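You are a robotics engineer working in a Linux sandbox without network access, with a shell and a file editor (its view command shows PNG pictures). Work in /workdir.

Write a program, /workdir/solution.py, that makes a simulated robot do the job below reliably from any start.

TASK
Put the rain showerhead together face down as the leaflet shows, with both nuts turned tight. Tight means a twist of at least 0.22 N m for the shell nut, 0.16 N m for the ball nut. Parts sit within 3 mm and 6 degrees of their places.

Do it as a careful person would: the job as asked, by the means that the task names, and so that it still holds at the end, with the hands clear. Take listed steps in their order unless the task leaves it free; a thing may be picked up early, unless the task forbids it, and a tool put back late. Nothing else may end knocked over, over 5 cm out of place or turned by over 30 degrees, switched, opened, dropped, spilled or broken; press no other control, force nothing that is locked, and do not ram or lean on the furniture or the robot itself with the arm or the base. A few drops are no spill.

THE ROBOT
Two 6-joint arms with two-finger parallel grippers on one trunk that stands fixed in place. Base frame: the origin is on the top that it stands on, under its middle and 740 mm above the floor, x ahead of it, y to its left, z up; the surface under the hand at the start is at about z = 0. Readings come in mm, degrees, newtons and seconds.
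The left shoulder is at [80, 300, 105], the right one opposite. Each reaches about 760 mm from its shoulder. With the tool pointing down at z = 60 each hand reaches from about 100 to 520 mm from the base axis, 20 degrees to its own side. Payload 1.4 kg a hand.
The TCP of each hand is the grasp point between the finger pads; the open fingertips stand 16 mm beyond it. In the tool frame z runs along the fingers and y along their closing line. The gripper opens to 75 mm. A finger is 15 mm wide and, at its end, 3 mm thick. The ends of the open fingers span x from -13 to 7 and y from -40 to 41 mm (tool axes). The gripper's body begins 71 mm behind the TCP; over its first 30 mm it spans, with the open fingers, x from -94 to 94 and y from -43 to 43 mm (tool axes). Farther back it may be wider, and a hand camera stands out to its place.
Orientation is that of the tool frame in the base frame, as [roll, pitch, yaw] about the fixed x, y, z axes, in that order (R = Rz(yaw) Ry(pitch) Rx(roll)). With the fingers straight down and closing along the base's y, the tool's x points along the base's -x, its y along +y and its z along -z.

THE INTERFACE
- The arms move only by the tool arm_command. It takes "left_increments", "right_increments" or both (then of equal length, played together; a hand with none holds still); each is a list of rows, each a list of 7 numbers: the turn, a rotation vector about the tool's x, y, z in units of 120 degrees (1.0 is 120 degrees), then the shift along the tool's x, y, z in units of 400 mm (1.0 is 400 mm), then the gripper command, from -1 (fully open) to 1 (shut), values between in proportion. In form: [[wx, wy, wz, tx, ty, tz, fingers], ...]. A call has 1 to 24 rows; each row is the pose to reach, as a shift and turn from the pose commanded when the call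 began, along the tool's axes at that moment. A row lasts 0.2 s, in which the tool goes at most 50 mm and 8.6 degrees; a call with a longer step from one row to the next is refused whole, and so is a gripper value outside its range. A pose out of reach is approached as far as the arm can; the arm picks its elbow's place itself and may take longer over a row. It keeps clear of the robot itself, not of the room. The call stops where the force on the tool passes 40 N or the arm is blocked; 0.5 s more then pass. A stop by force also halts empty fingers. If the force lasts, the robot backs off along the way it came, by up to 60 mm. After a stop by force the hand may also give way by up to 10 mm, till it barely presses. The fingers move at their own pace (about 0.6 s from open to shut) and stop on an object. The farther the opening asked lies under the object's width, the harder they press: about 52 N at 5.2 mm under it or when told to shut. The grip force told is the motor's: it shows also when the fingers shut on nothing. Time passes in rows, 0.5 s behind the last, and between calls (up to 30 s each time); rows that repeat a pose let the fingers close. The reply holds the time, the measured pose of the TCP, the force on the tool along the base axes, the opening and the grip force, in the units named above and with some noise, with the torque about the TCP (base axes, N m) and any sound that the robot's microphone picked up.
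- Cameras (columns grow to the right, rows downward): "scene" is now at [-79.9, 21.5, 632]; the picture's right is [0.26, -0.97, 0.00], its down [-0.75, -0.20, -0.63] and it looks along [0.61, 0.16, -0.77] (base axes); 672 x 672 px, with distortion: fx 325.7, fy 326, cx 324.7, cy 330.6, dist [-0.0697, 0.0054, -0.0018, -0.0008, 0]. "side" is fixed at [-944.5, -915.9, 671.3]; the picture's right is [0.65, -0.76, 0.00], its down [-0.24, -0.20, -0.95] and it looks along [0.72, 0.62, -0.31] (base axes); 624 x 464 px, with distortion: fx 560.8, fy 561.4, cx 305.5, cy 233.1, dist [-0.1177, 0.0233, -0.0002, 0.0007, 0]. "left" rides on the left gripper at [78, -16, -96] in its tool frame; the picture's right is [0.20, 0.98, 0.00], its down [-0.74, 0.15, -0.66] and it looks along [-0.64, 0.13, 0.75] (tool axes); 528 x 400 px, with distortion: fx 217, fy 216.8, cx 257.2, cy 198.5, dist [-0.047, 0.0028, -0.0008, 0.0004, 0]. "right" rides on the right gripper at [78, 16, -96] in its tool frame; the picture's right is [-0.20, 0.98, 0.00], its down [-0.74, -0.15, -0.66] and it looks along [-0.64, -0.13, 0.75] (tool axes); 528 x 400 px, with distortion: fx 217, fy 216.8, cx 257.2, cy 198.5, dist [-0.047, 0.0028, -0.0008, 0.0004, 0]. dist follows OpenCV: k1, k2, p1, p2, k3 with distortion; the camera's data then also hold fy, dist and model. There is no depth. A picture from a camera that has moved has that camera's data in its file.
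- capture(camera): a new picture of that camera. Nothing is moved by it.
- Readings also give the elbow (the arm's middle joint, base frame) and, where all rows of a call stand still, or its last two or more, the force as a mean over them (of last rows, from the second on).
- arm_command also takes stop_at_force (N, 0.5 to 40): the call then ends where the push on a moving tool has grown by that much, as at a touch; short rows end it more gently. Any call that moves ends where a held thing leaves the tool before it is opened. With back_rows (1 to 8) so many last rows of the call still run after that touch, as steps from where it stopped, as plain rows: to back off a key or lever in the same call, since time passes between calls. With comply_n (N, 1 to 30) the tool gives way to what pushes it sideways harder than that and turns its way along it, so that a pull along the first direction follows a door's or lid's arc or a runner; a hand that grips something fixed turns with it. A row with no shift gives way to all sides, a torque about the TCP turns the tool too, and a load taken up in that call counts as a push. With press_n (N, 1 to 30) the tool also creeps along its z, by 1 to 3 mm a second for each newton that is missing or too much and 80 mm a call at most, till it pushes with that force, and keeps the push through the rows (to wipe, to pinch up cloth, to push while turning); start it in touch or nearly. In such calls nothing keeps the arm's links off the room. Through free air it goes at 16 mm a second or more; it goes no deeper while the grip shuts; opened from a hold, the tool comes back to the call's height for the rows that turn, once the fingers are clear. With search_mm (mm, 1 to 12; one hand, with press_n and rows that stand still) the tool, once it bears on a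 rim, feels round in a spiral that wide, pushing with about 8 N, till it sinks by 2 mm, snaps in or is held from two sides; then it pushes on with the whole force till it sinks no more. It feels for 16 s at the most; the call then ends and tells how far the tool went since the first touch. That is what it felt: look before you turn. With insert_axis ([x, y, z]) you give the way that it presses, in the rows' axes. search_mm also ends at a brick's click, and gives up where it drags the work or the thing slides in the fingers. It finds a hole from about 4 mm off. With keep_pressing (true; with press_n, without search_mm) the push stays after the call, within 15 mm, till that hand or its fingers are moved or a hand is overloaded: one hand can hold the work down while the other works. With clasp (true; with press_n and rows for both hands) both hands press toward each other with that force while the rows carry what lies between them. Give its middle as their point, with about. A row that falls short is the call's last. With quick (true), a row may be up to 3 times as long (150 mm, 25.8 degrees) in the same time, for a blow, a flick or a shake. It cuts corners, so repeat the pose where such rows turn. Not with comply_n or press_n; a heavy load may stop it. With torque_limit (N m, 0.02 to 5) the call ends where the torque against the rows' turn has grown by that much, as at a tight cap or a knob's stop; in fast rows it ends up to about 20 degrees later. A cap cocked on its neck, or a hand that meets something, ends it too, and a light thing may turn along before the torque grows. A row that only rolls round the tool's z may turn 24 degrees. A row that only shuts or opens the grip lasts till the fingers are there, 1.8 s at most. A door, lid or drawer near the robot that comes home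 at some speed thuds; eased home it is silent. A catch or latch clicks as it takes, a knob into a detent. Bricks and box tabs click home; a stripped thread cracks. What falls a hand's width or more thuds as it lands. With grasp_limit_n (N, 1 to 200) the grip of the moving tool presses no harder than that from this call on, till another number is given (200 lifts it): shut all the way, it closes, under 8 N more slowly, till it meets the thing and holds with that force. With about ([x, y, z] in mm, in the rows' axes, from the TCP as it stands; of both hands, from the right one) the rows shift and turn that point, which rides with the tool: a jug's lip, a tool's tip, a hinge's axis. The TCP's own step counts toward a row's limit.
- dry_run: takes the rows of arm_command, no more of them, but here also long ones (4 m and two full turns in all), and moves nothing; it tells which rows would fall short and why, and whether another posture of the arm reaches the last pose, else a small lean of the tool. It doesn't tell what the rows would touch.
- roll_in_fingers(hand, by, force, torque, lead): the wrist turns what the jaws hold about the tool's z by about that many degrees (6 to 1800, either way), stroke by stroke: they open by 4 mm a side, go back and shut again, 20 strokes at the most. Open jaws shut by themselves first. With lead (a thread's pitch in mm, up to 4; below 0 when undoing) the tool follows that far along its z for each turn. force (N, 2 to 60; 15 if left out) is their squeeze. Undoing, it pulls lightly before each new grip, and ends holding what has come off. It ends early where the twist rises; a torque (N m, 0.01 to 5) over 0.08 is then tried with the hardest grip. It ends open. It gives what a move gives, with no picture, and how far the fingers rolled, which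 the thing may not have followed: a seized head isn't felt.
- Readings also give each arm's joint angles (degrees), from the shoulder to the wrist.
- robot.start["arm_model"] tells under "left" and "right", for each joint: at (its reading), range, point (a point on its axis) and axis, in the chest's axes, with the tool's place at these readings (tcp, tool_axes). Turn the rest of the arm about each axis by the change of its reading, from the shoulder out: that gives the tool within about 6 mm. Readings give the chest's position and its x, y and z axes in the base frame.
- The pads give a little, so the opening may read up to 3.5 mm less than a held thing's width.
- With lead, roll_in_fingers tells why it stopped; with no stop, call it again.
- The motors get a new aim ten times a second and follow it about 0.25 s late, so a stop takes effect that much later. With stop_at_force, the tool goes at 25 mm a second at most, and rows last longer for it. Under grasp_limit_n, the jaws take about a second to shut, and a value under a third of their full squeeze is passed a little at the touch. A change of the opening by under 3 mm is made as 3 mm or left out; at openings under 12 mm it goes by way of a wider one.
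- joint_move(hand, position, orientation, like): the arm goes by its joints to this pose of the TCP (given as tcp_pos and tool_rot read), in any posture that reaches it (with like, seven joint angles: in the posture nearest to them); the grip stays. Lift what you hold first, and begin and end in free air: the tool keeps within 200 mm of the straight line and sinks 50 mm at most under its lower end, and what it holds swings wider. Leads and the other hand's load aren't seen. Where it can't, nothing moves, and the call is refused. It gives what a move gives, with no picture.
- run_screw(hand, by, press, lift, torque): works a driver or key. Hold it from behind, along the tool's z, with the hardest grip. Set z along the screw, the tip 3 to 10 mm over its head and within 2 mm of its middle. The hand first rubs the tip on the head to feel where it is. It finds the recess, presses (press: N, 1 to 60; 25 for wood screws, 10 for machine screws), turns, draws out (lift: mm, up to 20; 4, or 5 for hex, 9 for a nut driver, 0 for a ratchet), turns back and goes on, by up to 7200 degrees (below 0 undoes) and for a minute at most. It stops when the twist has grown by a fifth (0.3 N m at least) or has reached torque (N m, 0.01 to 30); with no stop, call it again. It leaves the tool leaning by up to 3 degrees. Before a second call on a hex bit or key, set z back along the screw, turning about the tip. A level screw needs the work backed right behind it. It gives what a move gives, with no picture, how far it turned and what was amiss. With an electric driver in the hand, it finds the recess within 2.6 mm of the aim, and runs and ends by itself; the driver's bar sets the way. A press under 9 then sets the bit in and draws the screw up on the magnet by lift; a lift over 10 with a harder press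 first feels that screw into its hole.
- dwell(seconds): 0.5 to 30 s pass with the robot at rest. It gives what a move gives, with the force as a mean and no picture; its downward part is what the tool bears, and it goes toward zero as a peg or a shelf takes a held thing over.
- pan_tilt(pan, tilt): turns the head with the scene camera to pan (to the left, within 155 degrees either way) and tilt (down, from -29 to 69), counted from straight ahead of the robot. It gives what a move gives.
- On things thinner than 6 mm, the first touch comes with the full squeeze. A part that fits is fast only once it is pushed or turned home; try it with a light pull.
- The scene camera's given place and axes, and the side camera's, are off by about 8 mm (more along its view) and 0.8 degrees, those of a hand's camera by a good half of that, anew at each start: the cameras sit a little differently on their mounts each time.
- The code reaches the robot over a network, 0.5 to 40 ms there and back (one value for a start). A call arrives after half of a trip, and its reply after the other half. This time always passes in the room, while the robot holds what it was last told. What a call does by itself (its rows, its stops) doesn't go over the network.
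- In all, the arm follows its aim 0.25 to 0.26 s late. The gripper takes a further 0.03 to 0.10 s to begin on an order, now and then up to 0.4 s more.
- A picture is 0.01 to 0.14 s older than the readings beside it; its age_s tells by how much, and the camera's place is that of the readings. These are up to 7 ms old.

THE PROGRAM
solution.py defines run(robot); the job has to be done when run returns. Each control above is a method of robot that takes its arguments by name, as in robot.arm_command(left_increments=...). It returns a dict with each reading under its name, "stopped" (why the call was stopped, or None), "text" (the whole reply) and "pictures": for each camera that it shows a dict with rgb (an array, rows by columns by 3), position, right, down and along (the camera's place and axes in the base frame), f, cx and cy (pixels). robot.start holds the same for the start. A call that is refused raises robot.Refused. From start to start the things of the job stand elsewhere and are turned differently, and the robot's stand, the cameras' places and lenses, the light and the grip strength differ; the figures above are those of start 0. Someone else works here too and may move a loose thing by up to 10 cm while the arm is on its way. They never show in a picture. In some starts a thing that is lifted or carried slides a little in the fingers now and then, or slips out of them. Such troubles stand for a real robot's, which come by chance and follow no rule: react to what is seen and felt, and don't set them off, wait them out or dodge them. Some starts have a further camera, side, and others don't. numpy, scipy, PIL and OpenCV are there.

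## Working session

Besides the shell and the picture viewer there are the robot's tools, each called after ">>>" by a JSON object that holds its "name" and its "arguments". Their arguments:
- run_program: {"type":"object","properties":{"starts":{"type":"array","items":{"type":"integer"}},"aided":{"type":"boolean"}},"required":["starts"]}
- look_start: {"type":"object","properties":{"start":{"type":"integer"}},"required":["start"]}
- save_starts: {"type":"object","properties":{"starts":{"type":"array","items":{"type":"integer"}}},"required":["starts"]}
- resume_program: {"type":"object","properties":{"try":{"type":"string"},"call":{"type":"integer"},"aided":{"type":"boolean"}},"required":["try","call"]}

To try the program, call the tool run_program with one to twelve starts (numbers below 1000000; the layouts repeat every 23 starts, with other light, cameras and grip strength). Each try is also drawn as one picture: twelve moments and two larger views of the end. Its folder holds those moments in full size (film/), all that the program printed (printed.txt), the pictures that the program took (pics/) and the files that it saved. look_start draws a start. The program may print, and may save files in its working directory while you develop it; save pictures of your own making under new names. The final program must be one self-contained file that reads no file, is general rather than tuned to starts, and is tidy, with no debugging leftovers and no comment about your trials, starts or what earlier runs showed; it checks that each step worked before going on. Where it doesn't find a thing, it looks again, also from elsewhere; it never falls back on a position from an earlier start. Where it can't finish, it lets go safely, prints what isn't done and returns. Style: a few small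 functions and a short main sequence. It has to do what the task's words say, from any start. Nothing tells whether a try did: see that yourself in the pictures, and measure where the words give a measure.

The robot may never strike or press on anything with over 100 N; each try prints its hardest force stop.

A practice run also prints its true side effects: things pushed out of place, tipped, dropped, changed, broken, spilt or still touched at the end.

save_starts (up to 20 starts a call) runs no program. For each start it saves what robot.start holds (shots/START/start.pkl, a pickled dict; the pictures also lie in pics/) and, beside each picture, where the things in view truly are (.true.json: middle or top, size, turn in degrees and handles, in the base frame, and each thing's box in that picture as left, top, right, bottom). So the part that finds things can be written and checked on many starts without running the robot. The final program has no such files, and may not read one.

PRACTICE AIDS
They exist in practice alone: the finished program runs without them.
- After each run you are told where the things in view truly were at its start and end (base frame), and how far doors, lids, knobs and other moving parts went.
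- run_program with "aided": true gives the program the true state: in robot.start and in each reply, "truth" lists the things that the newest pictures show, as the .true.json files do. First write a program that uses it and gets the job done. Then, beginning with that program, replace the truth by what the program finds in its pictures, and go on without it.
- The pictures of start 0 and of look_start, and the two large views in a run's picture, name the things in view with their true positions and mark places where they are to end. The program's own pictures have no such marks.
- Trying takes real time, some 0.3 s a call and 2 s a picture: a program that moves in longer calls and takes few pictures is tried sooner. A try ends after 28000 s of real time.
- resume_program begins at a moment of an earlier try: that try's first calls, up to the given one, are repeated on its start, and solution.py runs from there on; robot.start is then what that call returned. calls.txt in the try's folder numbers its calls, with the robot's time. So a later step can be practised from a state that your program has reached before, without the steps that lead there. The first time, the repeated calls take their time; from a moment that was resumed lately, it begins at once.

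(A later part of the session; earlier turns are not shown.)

>>> {"name": "run_program", "arguments": {"starts": [42,60,46,47,48,49,50,51,52,53,54], "aided": true}}

```text
start 42: the program ran to its end; ended at 1375 s after 1369 calls; force stops 0; side effects: none; picture: runs/048_start42/film.png
truly, at the start (base frame, mm): face plate middle [536.0, 242.0, 38.0], turned 54.0 degrees; nozzle pad middle [438.0, 357.0, 10.0], turned 43.0 degrees; nozzle pad middle [391.0, 175.0, 10.0], turned -131.0 degrees; nozzle pad middle [149.0, -79.0, 10.0], turned -75.0 degrees; nozzle pad middle [342.0, 105.0, 10.0], turned -18.0 degrees; nozzle pad middle [78.0, 155.0, 10.0], turned -87.0 degrees; nozzle pad middle [391.0, -211.0, 10.0], turned -15.0 degrees; jet ring middle [473.0, 101.0, 4.0], turned -58.0 degrees; spreader disc middle [224.0, 473.0, 7.0], turned 141.0 degrees; stem seal middle [404.0, 19.0, 4.0], turned -9.0 degrees; back shell middle [740.0, 480.0, 17.0], turned -79.0 degrees; flow limiter middle [371.0, -77.0, 6.0], turned -68.0 degrees; ball seat middle [275.0, -27.0, 5.0], turned 80.0 degrees; ball joint middle [604.0, 118.0, 20.0], turned 39.0 degrees; inlet strainer middle [386.0, 319.0, 8.0], turned -6.0 degrees; shell nut middle [689.0, 328.0, 5.0], turned 68.0 degrees
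truly, at the end (base frame, mm): face plate middle [225.0, 3.0, 38.0], turned 0.0 degrees; nozzle pad middle [274.0, 4.0, 13.0], turned -1.0 degrees; nozzle pad middle [200.0, 46.0, 13.0], turned 121.0 degrees; nozzle pad middle [200.0, -39.0, 13.0], turned -119.0 degrees; nozzle pad middle [250.0, -40.0, 13.0], turned -59.0 degrees; nozzle pad middle [176.0, 4.0, 13.0], turned -180.0 degrees; nozzle pad middle [250.0, 45.0, 13.0], turned 60.0 degrees; jet ring middle [226.0, 3.0, 7.0], turned -96.0 degrees; spreader disc middle [400.0, 340.0, 19.0], turned 121.0 degrees; stem seal middle [404.0, 19.0, 4.0], turned -9.0 degrees; back shell middle [740.0, 480.0, 17.0], turned -79.0 degrees; flow limiter middle [371.0, -77.0, 6.0], turned -68.0 degrees; ball seat middle [332.0, -309.0, 5.0], turned 32.0 degrees; ball joint middle [604.0, 118.0, 20.0], turned 39.0 degrees; inlet strainer middle [384.0, 318.0, 9.0], turned -8.0 degrees; shell nut middle [689.0, 328.0, 5.0], turned 68.0 degrees
nozzle pad: the left arm stopped: out of reach
nozzle pad: the left arm stopped: out of reach
spreader disc: the left arm stopped: stopped in row 5 (left hand): the held thing left the tool; the commanded pose is now the measured one
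spreader disc: the spreader disc is nowhere to be seen
spreader disc: the spreader disc is nowhere to be seen
spreader disc: the spreader disc is nowhere to be seen
spreader disc: the spreader disc is not where it was
spreader disc: the spreader disc is nowhere to be seen
spreader disc: the spreader disc is nowhere to be seen
Not fitted: spreader disc, stem seal, back shell, shell nut, flow limiter, ball seat, ball joint, ball nut, inlet strainer

start 60: the program ran to its end; ended at 1360 s after 1155 calls; force stops 1, the hardest at 40 N; side effects: none; picture: runs/048_start60/film.png
truly, at the start (base frame, mm): face plate middle [436.0, 119.0, 38.0], turned -148.0 degrees; nozzle pad middle [332.0, 339.0, 10.0], turned -37.0 degrees; nozzle pad middle [363.0, 236.0, 10.0], turned 61.0 degrees; nozzle pad middle [378.0, -266.0, 10.0], turned 106.0 degrees; nozzle pad middle [325.0, -156.0, 10.0], turned 152.0 degrees; nozzle pad middle [299.0, -35.0, 10.0], turned 110.0 degrees; nozzle pad middle [155.0, -119.0, 10.0], turned 18.0 degrees; jet ring middle [196.0, -11.0, 4.0], turned -116.0 degrees; spreader disc middle [442.0, 438.0, 7.0], turned 11.0 degrees; stem seal middle [116.0, 85.0, 4.0], turned 62.0 degrees; back shell middle [822.0, 379.0, 17.0], turned 140.0 degrees; flow limiter middle [431.0, -35.0, 6.0], turned 148.0 degrees; ball seat middle [72.0, -60.0, 5.0], turned -12.0 degrees; ball joint middle [629.0, 438.0, 20.0], turned -111.0 degrees; inlet strainer middle [674.0, 508.0, 8.0], turned -144.0 degrees; shell nut middle [556.0, 222.0, 5.0], turned 67.0 degrees
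truly, at the end (base frame, mm): face plate middle [231.0, 14.0, 38.0], turned -4.0 degrees; nozzle pad middle [210.0, 57.0, 13.0], turned 117.0 degrees; nozzle pad middle [205.0, -28.0, 13.0], turned -124.0 degrees; nozzle pad middle [260.0, 55.0, 13.0], turned 56.0 degrees; nozzle pad middle [282.0, 11.0, 13.0], turned -3.0 degrees; nozzle pad middle [254.0, -31.0, 13.0], turned -65.0 degrees; nozzle pad middle [183.0, 17.0, 13.0], turned 177.0 degrees; jet ring middle [232.0, 14.0, 7.0], turned 59.0 degrees; spreader disc middle [232.0, 14.0, 19.0], turned 116.0 degrees; stem seal middle [232.0, 13.0, 30.0], turned -102.0 degrees; back shell middle [232.0, 14.0, 31.0], turned -102.0 degrees; flow limiter middle [232.0, 14.0, 74.0], turned 69.0 degrees; ball seat middle [232.0, 14.0, 81.0], turned -119.0 degrees; ball joint middle [231.0, 14.0, 101.0], turned 63.0 degrees; inlet strainer middle [231.0, 14.0, 121.0], turned 142.0 degrees; shell nut middle [231.0, 14.0, 54.0], turned 177.0 degrees
jet ring: the right arm stopped: stopped in row 1 (right hand): the force on the tool passed its limit at 40 N (the readings are from after the stop); the commanded pose is now the measured one

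start 46: the program ran to its end; ended at 1391 s after 1154 calls; force stops 0; side effects: none; picture: runs/048_start46/film.png
truly, at the start (base frame, mm): face plate middle [323.0, 190.0, 38.0], turned -17.0 degrees; nozzle pad middle [359.0, 17.0, 10.0], turned -28.0 degrees; nozzle pad middle [315.0, -261.0, 10.0], turned -72.0 degrees; nozzle pad middle [401.0, -191.0, 10.0], turned 173.0 degrees; nozzle pad middle [211.0, -181.0, 10.0], turned -58.0 degrees; nozzle pad middle [508.0, -92.0, 10.0], turned 169.0 degrees; nozzle pad middle [224.0, 28.0, 10.0], turned -143.0 degrees; jet ring middle [471.0, 76.0, 4.0], turned -144.0 degrees; spreader disc middle [208.0, 426.0, 7.0], turned -156.0 degrees; stem seal middle [196.0, -78.0, 4.0], turned 14.0 degrees; back shell middle [317.0, 733.0, 17.0], turned 1.0 degrees; flow limiter middle [490.0, -3.0, 6.0], turned -94.0 degrees; ball seat middle [551.0, -188.0, 5.0], turned 93.0 degrees; ball joint middle [471.0, 449.0, 20.0], turned 122.0 degrees; inlet strainer middle [286.0, 608.0, 8.0], turned -172.0 degrees; shell nut middle [524.0, 317.0, 5.0], turned -86.0 degrees
truly, at the end (base frame, mm): face plate middle [226.0, 7.0, 38.0], turned 117.0 degrees; nozzle pad middle [205.0, 52.0, 13.0], turned 116.0 degrees; nozzle pad middle [199.0, -34.0, 13.0], turned -124.0 degrees; nozzle pad middle [254.0, 49.0, 13.0], turned 58.0 degrees; nozzle pad middle [178.0, 10.0, 13.0], turned 176.0 degrees; nozzle pad middle [249.0, -38.0, 13.0], turned -64.0 degrees; jet ring middle [226.0, 8.0, 7.0], turned -13.0 degrees; spreader disc middle [226.0, 7.0, 19.0], turned -123.0 degrees; stem seal middle [226.0, 7.0, 30.0], turned -180.0 degrees; back shell middle [226.0, 7.0, 31.0], turned 60.0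 degrees; ball joint middle [227.0, 7.0, 101.0], turned -92.0 degrees; inlet strainer middle [227.0, 7.0, 121.0], turned 65.0 degrees; shell nut middle [226.0, 7.0, 54.0], turned 26.0 degrees; ball nut middle [226.0, 7.0, 83.0], turned -51.0 degrees
flow limiter: the flow limiter sits too high in the fingers
ball joint: the ball joint is not where it was
ball joint: the ball joint is not where it was

start 47: the program ran to its end; ended at 1187 s after 952 calls; force stops 0; side effects: none; picture: runs/048_start47/film.png
truly, at the start (base frame, mm): face plate middle [368.0, 69.0, 38.0], turned -60.0 degrees; nozzle pad middle [301.0, -132.0, 10.0], turned -76.0 degrees; nozzle pad middle [158.0, 47.0, 10.0], turned 119.0 degrees; nozzle pad middle [194.0, -121.0, 10.0], turned 92.0 degrees; nozzle pad middle [537.0, -209.0, 10.0], turned -102.0 degrees; nozzle pad middle [416.0, -200.0, 10.0], turned 145.0 degrees; nozzle pad middle [398.0, -322.0, 10.0], turned -143.0 degrees; jet ring middle [525.0, 80.0, 4.0], turned -48.0 degrees; spreader disc middle [354.0, 293.0, 7.0], turned -109.0 degrees; stem seal middle [510.0, -59.0, 4.0], turned 15.0 degrees; back shell middle [582.0, 466.0, 17.0], turned 133.0 degrees; flow limiter middle [314.0, -330.0, 6.0], turned -12.0 degrees; ball seat middle [504.0, -271.0, 5.0], turned 93.0 degrees; ball joint middle [511.0, 149.0, 20.0], turned -79.0 degrees; shell nut middle [574.0, 294.0, 5.0], turned 38.0 degrees; ball nut middle [331.0, 489.0, 16.0], turned -125.0 degrees
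truly, at the end (base frame, mm): face plate middle [231.0, 10.0, 38.0], turned 87.0 degrees; nozzle pad middle [229.0, -40.0, 13.0], turned -92.0 degrees; nozzle pad middle [273.0, -16.0, 13.0], turned -33.0 degrees; nozzle pad middle [188.0, -13.0, 13.0], turned -153.0 degrees; nozzle pad middle [276.0, 33.0, 13.0], turned 27.0 degrees; nozzle pad middle [234.0, 60.0, 13.0], turned 87.0 degrees; jet ring middle [231.0, 10.0, 7.0], turned 78.0 degrees; spreader disc middle [232.0, 10.0, 19.0], turned 27.0 degrees; stem seal middle [232.0, 10.0, 30.0], turned -156.0 degrees; back shell middle [231.0, 11.0, 31.0], turned -139.0 degrees; flow limiter middle [231.0, 11.0, 74.0], turned -67.0 degrees; ball seat middle [232.0, 11.0, 81.0], turned 29.0 degrees; ball joint middle [232.0, 11.0, 101.0], turned 116.0 degrees; inlet strainer middle [232.0, 10.0, 121.0], turned -178.0 degrees; shell nut middle [231.0, 10.0, 54.0], turned 131.0 degrees; ball nut middle [231.0, 10.0, 83.0], turned 17.0 degrees

start 48: the program ran to its end; ended at 1226 s after 973 calls; force stops 0; side effects: none; picture: runs/048_start48/film.png
truly, at the start (base frame, mm): face plate middle [421.0, -174.0, 38.0], turned -58.0 degrees; nozzle pad middle [394.0, -339.0, 10.0], turned -171.0 degrees; nozzle pad middle [218.0, -267.0, 10.0], turned -56.0 degrees; nozzle pad middle [348.0, -641.0, 10.0], turned 177.0 degrees; nozzle pad middle [448.0, -426.0, 10.0], turned -6.0 degrees; nozzle pad middle [643.0, -585.0, 10.0], turned 163.0 degrees; nozzle pad middle [479.0, -548.0, 10.0], turned -82.0 degrees; jet ring middle [282.0, -498.0, 4.0], turned -83.0 degrees; spreader disc middle [186.0, 81.0, 7.0], turned -148.0 degrees; stem seal middle [580.0, -326.0, 4.0], turned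 -156.0 degrees; back shell middle [408.0, 136.0, 17.0], turned 178.0 degrees; flow limiter middle [215.0, -405.0, 6.0], turned 3.0 degrees; ball seat middle [550.0, -451.0, 5.0], turned 145.0 degrees; ball joint middle [185.0, -144.0, 20.0], turned 115.0 degrees; inlet strainer middle [439.0, -1.0, 8.0], turned 158.0 degrees; shell nut middle [511.0, 11.0, 5.0], turned 8.0 degrees
truly, at the end (base frame, mm): face plate middle [229.0, 8.0, 38.0], turned 147.0 degrees; nozzle pad middle [232.0, 57.0, 13.0], turned 87.0 degrees; nozzle pad middle [187.0, 34.0, 13.0], turned 147.0 degrees; nozzle pad middle [273.0, 31.0, 13.0], turned 27.0 degrees; nozzle pad middle [227.0, -41.0, 13.0], turned -94.0 degrees; nozzle pad middle [185.0, -14.0, 13.0], turned -153.0 degrees; nozzle pad middle [271.0, -19.0, 13.0], turned -34.0 degrees; jet ring middle [229.0, 7.0, 7.0], turned -173.0 degrees; spreader disc middle [229.0, 7.0, 19.0], turned 27.0 degrees; stem seal middle [229.0, 8.0, 30.0], turned 79.0 degrees; back shell middle [230.0, 7.0, 31.0], turned -57.0 degrees; flow limiter middle [230.0, 7.0, 74.0], turned -9.0 degrees; ball seat middle [230.0, 8.0, 81.0], turned 107.0 degrees; ball joint middle [229.0, 8.0, 101.0], turned 13.0 degrees; inlet strainer middle [229.0, 8.0, 121.0], turned 176.0 degrees; shell nut middle [229.0, 8.0, 54.0], turned 145.0 degrees

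start 49: the program ran to its end; ended at 1213 s after 957 calls; force stops 0; side effects: none; picture: runs/048_start49/film.png
truly, at the start (base frame, mm): face plate middle [383.0, 180.0, 38.0], turned -92.0 degrees; nozzle pad middle [259.0, 297.0, 10.0], turned 100.0 degrees; nozzle pad middle [170.0, 25.0, 10.0], turned -38.0 degrees; nozzle pad middle [360.0, -222.0, 10.0], turned 145.0 degrees; nozzle pad middle [541.0, 176.0, 10.0], turned -175.0 degrees; nozzle pad middle [454.0, -299.0, 10.0], turned 104.0 degrees; nozzle pad middle [262.0, -225.0, 10.0], turned 87.0 degrees; jet ring middle [321.0, -64.0, 4.0], turned 130.0 degrees; spreader disc middle [369.0, 459.0, 7.0], turned -7.0 degrees; stem seal middle [151.0, -158.0, 4.0], turned 122.0 degrees; back shell middle [551.0, 643.0, 17.0], turned 61.0 degrees; flow limiter middle [536.0, -149.0, 6.0], turned 8.0 degrees; ball seat middle [235.0, -109.0, 5.0], turned -10.0 degrees; ball joint middle [611.0, 242.0, 20.0], turned -147.0 degrees; inlet strainer middle [300.0, 656.0, 8.0], turned 28.0 degrees; shell nut middle [562.0, 402.0, 5.0], turned -127.0 degrees
truly, at the end (base frame, mm): face plate middle [229.0, 13.0, 38.0], turned 26.0 degrees; nozzle pad middle [188.0, 40.0, 13.0], turned 146.0 degrees; nozzle pad middle [185.0, -10.0, 13.0], turned -154.0 degrees; nozzle pad middle [274.0, 35.0, 13.0], turned 27.0 degrees; nozzle pad middle [270.0, -15.0, 13.0], turned -35.0 degrees; nozzle pad middle [226.0, -36.0, 13.0], turned -95.0 degrees; jet ring middle [230.0, 13.0, 7.0], turned -66.0 degrees; spreader disc middle [230.0, 13.0, 19.0], turned 86.0 degrees; stem seal middle [229.0, 13.0, 30.0], turned -31.0 degrees; back shell middle [230.0, 13.0, 31.0], turned 131.0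 degrees; flow limiter middle [230.0, 13.0, 74.0], turned -79.0 degrees; ball seat middle [229.0, 13.0, 81.0], turned -106.0 degrees; ball joint middle [230.0, 14.0, 101.0], turned 26.0 degrees; inlet strainer middle [231.0, 14.0, 121.0], turned -84.0 degrees; shell nut middle [229.0, 13.0, 54.0], turned -50.0 degrees; ball nut middle [229.0, 13.0, 83.0], turned 49.0 degrees
ball seat: the ball seat is not where it was

start 50: the program ran to its end; ended at 1319 s after 1093 calls; force stops 1, the hardest at 40 N; side effects: none; picture: runs/048_start50/film.png
truly, at the start (base frame, mm): face plate middle [378.0, 56.0, 38.0], turned -92.0 degrees; nozzle pad middle [266.0, 92.0, 10.0], turned -1.0 degrees; nozzle pad middle [372.0, -393.0, 10.0], turned -66.0 degrees; nozzle pad middle [425.0, -88.0, 10.0], turned -120.0 degrees; nozzle pad middle [179.0, -238.0, 10.0], turned -173.0 degrees; nozzle pad middle [362.0, -273.0, 10.0], turned 62.0 degrees; nozzle pad middle [480.0, -326.0, 10.0], turned -55.0 degrees; jet ring middle [535.0, -23.0, 4.0], turned -158.0 degrees; spreader disc middle [155.0, 131.0, 7.0], turned -96.0 degrees; stem seal middle [246.0, -29.0, 4.0], turned -4.0 degrees; back shell middle [456.0, 376.0, 17.0], turned -90.0 degrees; flow limiter middle [232.0, -166.0, 6.0], turned 14.0 degrees; ball seat middle [563.0, -318.0, 5.0], turned -154.0 degrees; ball joint middle [292.0, 533.0, 20.0], turned -106.0 degrees; inlet strainer middle [344.0, 531.0, 8.0], turned 51.0 degrees; shell nut middle [510.0, 228.0, 5.0], turned -4.0 degrees
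truly, at the end (base frame, mm): face plate middle [225.0, 7.0, 38.0], turned 56.0 degrees; nozzle pad middle [177.0, 10.0, 13.0], turned 175.0 degrees; nozzle pad middle [198.0, -34.0, 13.0], turned -124.0 degrees; nozzle pad middle [253.0, 48.0, 13.0], turned 55.0 degrees; nozzle pad middle [275.0, 3.0, 13.0], turned -6.0 degrees; nozzle pad middle [246.0, -38.0, 13.0], turned -65.0 degrees; nozzle pad middle [204.0, 52.0, 13.0], turned 115.0 degrees; jet ring middle [225.0, 6.0, 7.0], turned 35.0 degrees; spreader disc middle [225.0, 6.0, 19.0], turned 56.0 degrees; stem seal middle [226.0, 7.0, 30.0], turned -161.0 degrees; back shell middle [225.0, 7.0, 31.0], turned 34.0 degrees; ball seat middle [226.0, 7.0, 81.0], turned 150.0 degrees; ball joint middle [226.0, 7.0, 101.0], turned 32.0 degrees; inlet strainer middle [226.0, 8.0, 121.0], turned -47.0 degrees; shell nut middle [225.0, 7.0, 54.0], turned 105.0 degrees; ball nut middle [225.0, 7.0, 83.0], turned -51.0 degrees
stem seal: the stem seal is not where it was
stem seal: the right arm stopped: stopped in row 2 (right hand): the force on the tool passed its limit at 40 N (the readings are from after the stop); the commanded pose is now the measured one

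start 51: the program ran to its end; ended at 1254 s after 1002 calls; force stops 0; side effects: none; picture: runs/048_start51/film.png
truly, at the start (base frame, mm): face plate middle [339.0, 66.0, 38.0], turned 174.0 degrees; nozzle pad middle [489.0, 117.0, 10.0], turned -169.0 degrees; nozzle pad middle [308.0, -93.0, 10.0], turned 104.0 degrees; nozzle pad middle [516.0, -262.0, 10.0], turned 154.0 degrees; nozzle pad middle [489.0, 312.0, 10.0], turned 132.0 degrees; nozzle pad middle [448.0, -151.0, 10.0], turned -139.0 degrees; nozzle pad middle [328.0, -189.0, 10.0], turned 113.0 degrees; jet ring middle [144.0, 25.0, 4.0], turned -153.0 degrees; spreader disc middle [326.0, 288.0, 7.0], turned 5.0 degrees; stem seal middle [461.0, -52.0, 4.0], turned 166.0 degrees; back shell middle [262.0, 530.0, 17.0], turned -84.0 degrees; flow limiter middle [210.0, -152.0, 6.0], turned -37.0 degrees; ball seat middle [117.0, -128.0, 5.0], turned -9.0 degrees; ball joint middle [454.0, 199.0, 20.0], turned 158.0 degrees; inlet strainer middle [249.0, 657.0, 8.0], turned 82.0 degrees; shell nut middle [209.0, 228.0, 5.0], turned -73.0 degrees
truly, at the end (base frame, mm): face plate middle [231.0, 23.0, 38.0], turned -9.0 degrees; nozzle pad middle [280.0, 14.0, 13.0], turned -10.0 degrees; nozzle pad middle [182.0, 31.0, 13.0], turned 170.0 degrees; nozzle pad middle [200.0, -15.0, 13.0], turned -131.0 degrees; nozzle pad middle [214.0, 70.0, 13.0], turned 112.0 degrees; jet ring middle [230.0, 23.0, 7.0], turned 55.0 degrees; spreader disc middle [231.0, 23.0, 19.0], turned 110.0 degrees; stem seal middle [231.0, 24.0, 30.0], turned 28.0 degrees; back shell middle [231.0, 23.0, 31.0], turned 12.0 degrees; flow limiter middle [231.0, 23.0, 74.0], turned -130.0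 degrees; ball seat middle [231.0, 23.0, 81.0], turned -81.0 degrees; ball joint middle [230.0, 24.0, 101.0], turned 3.0 degrees; inlet strainer middle [230.0, 25.0, 121.0], turned -41.0 degrees; shell nut middle [231.0, 23.0, 54.0], turned 50.0 degrees; ball nut middle [231.0, 23.0, 83.0], turned -109.0 degrees; leaflet middle [655.0, 247.0, 133.0], turned -81.0 degrees
shell nut: the left arm stopped: stopped in row 4 (left hand): the held thing left the tool; the commanded pose is now the measured one

start 52: the program ran to its end; ended at 1303 s after 1049 calls; force stops 0; side effects: none; picture: runs/048_start52/film.png
truly, at the start (base frame, mm): face plate middle [488.0, 188.0, 38.0], turned -99.0 degrees; nozzle pad middle [327.0, 4.0, 10.0], turned -144.0 degrees; nozzle pad middle [216.0, -334.0, 10.0], turned 85.0 degrees; nozzle pad middle [402.0, -297.0, 10.0], turned 170.0 degrees; nozzle pad middle [446.0, -128.0, 10.0], turned 64.0 degrees; nozzle pad middle [317.0, 157.0, 10.0], turned -137.0 degrees; nozzle pad middle [551.0, 44.0, 10.0], turned 4.0 degrees; jet ring middle [199.0, 54.0, 4.0], turned 114.0 degrees; spreader disc middle [304.0, 400.0, 7.0], turned 87.0 degrees; stem seal middle [228.0, -230.0, 4.0], turned -77.0 degrees; back shell middle [589.0, 484.0, 17.0], turned 158.0 degrees; flow limiter middle [287.0, -83.0, 6.0], turned -168.0 degrees; ball seat middle [275.0, -158.0, 5.0], turned -74.0 degrees; ball joint middle [323.0, 250.0, 20.0], turned -70.0 degrees; inlet strainer middle [151.0, 593.0, 8.0], turned -164.0 degrees; shell nut middle [197.0, 220.0, 5.0], turned 1.0 degrees
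truly, at the end (base frame, mm): face plate middle [228.0, 12.0, 38.0], turned 27.0 degrees; nozzle pad middle [269.0, -14.0, 13.0], turned -34.0 degrees; nozzle pad middle [231.0, 62.0, 13.0], turned 87.0 degrees; nozzle pad middle [271.0, 34.0, 13.0], turned 27.0 degrees; nozzle pad middle [186.0, 40.0, 13.0], turned 146.0 degrees; jet ring middle [228.0, 12.0, 7.0], turned -79.0 degrees; spreader disc middle [228.0, 12.0, 19.0], turned 147.0 degrees; stem seal middle [228.0, 13.0, 30.0], turned 145.0 degrees; back shell middle [228.0, 13.0, 31.0], turned -114.0 degrees; flow limiter middle [228.0, 12.0, 74.0], turned 108.0 degrees; ball seat middle [228.0, 12.0, 81.0], turned -157.0 degrees; ball joint middle [228.0, 12.0, 101.0], turned 120.0 degrees; inlet strainer middle [228.0, 12.0, 121.0], turned 64.0 degrees; shell nut middle [228.0, 12.0, 54.0], turned 103.0 degrees; ball nut middle [228.0, 12.0, 83.0], turned 104.0 degrees

start 53: the program ran to its end; ended at 1323 s after 1093 calls; force stops 0; side effects: none; picture: runs/048_start53/film.png
truly, at the start (base frame, mm): face plate middle [306.0, 202.0, 38.0], turned 13.0 degrees; nozzle pad middle [267.0, -21.0, 10.0], turned 60.0 degrees; nozzle pad middle [333.0, -146.0, 10.0], turned -110.0 degrees; nozzle pad middle [93.0, -87.0, 10.0], turned -161.0 degrees; nozzle pad middle [452.0, -18.0, 10.0], turned -140.0 degrees; nozzle pad middle [200.0, 39.0, 10.0], turned -39.0 degrees; nozzle pad middle [254.0, -113.0, 10.0], turned -53.0 degrees; jet ring middle [399.0, 60.0, 4.0], turned -100.0 degrees; spreader disc middle [348.0, 483.0, 7.0], turned 145.0 degrees; stem seal middle [581.0, 211.0, 4.0], turned -73.0 degrees; back shell middle [707.0, 427.0, 17.0], turned -143.0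 degrees; flow limiter middle [159.0, -49.0, 6.0], turned -67.0 degrees; ball seat middle [106.0, -199.0, 5.0], turned 144.0 degrees; ball joint middle [464.0, 188.0, 20.0], turned -51.0 degrees; inlet strainer middle [526.0, 413.0, 8.0], turned -148.0 degrees; shell nut middle [490.0, 281.0, 5.0], turned 83.0 degrees
truly, at the end (base frame, mm): face plate middle [230.0, 17.0, 38.0], turned 173.0 degrees; nozzle pad middle [250.0, -28.0, 13.0], turned -68.0 degrees; nozzle pad middle [212.0, 64.0, 13.0], turned 112.0 degrees; nozzle pad middle [260.0, 58.0, 13.0], turned 53.0 degrees; nozzle pad middle [280.0, 11.0, 13.0], turned -8.0 degrees; nozzle pad middle [201.0, -23.0, 13.0], turned -128.0 degrees; nozzle pad middle [182.0, 24.0, 13.0], turned 172.0 degrees; jet ring middle [230.0, 17.0, 7.0], turned 73.0 degrees; spreader disc middle [230.0, 17.0, 19.0], turned -127.0 degrees; stem seal middle [231.0, 17.0, 30.0], turned 65.0 degrees; back shell middle [230.0, 17.0, 31.0], turned -2.0 degrees; flow limiter middle [230.0, 17.0, 74.0], turned -136.0 degrees; ball seat middle [230.0, 17.0, 81.0], turned 85.0 degrees; ball joint middle [230.0, 16.0, 101.0], turned -174.0 degrees; inlet strainer middle [230.0, 16.0, 121.0], turned 142.0 degrees; shell nut middle [230.0, 17.0, 54.0], turned -147.0 degrees
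inlet strainer: the inlet strainer is not where it was

start 54: the program ran to its end; ended at 1217 s after 981 calls; force stops 0; side effects: none; picture: runs/048_start54/film.png
truly, at the start (base frame, mm): face plate middle [370.0, 185.0, 38.0], turned -96.0 degrees; nozzle pad middle [248.0, -21.0, 10.0], turned 93.0 degrees; nozzle pad middle [241.0, 261.0, 10.0], turned -156.0 degrees; nozzle pad middle [426.0, -158.0, 10.0], turned -75.0 degrees; nozzle pad middle [155.0, 145.0, 10.0], turned 177.0 degrees; nozzle pad middle [361.0, -59.0, 10.0], turned -141.0 degrees; nozzle pad middle [360.0, 35.0, 10.0], turned 147.0 degrees; jet ring middle [502.0, 316.0, 4.0], turned 112.0 degrees; spreader disc middle [189.0, 438.0, 7.0], turned -177.0 degrees; stem seal middle [483.0, -26.0, 4.0], turned 132.0 degrees; back shell middle [420.0, 508.0, 17.0], turned -12.0 degrees; flow limiter middle [457.0, 71.0, 6.0], turned -36.0 degrees; ball seat middle [170.0, 56.0, 5.0], turned 117.0 degrees; ball joint middle [343.0, 379.0, 20.0], turned 114.0 degrees; inlet strainer middle [306.0, 340.0, 8.0], turned 82.0 degrees; shell nut middle [503.0, 167.0, 5.0], turned 110.0 degrees
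truly, at the end (base frame, mm): face plate middle [232.0, 8.0, 38.0], turned 30.0 degrees; nozzle pad middle [190.0, -16.0, 13.0], turned -150.0 degrees; nozzle pad middle [190.0, 32.0, 13.0], turned 150.0 degrees; nozzle pad middle [233.0, 58.0, 13.0], turned 90.0 degrees; nozzle pad middle [275.0, -18.0, 13.0], turned -30.0 degrees; nozzle pad middle [276.0, 33.0, 13.0], turned 31.0 degrees; nozzle pad middle [232.0, -42.0, 13.0], turned -92.0 degrees; jet ring middle [232.0, 9.0, 7.0], turned -131.0 degrees; spreader disc middle [233.0, 8.0, 19.0], turned -151.0 degrees; back shell middle [233.0, 7.0, 31.0], turned 57.0 degrees; flow limiter middle [232.0, 8.0, 74.0], turned -171.0 degrees; ball seat middle [233.0, 8.0, 81.0], turned 2.0 degrees; ball joint middle [233.0, 8.0, 101.0], turned -76.0 degrees; inlet strainer middle [233.0, 9.0, 121.0], turned 11.0 degrees; shell nut middle [232.0, 8.0, 54.0], turned -125.0 degrees; ball nut middle [232.0, 8.0, 83.0], turned 137.0 degrees
```

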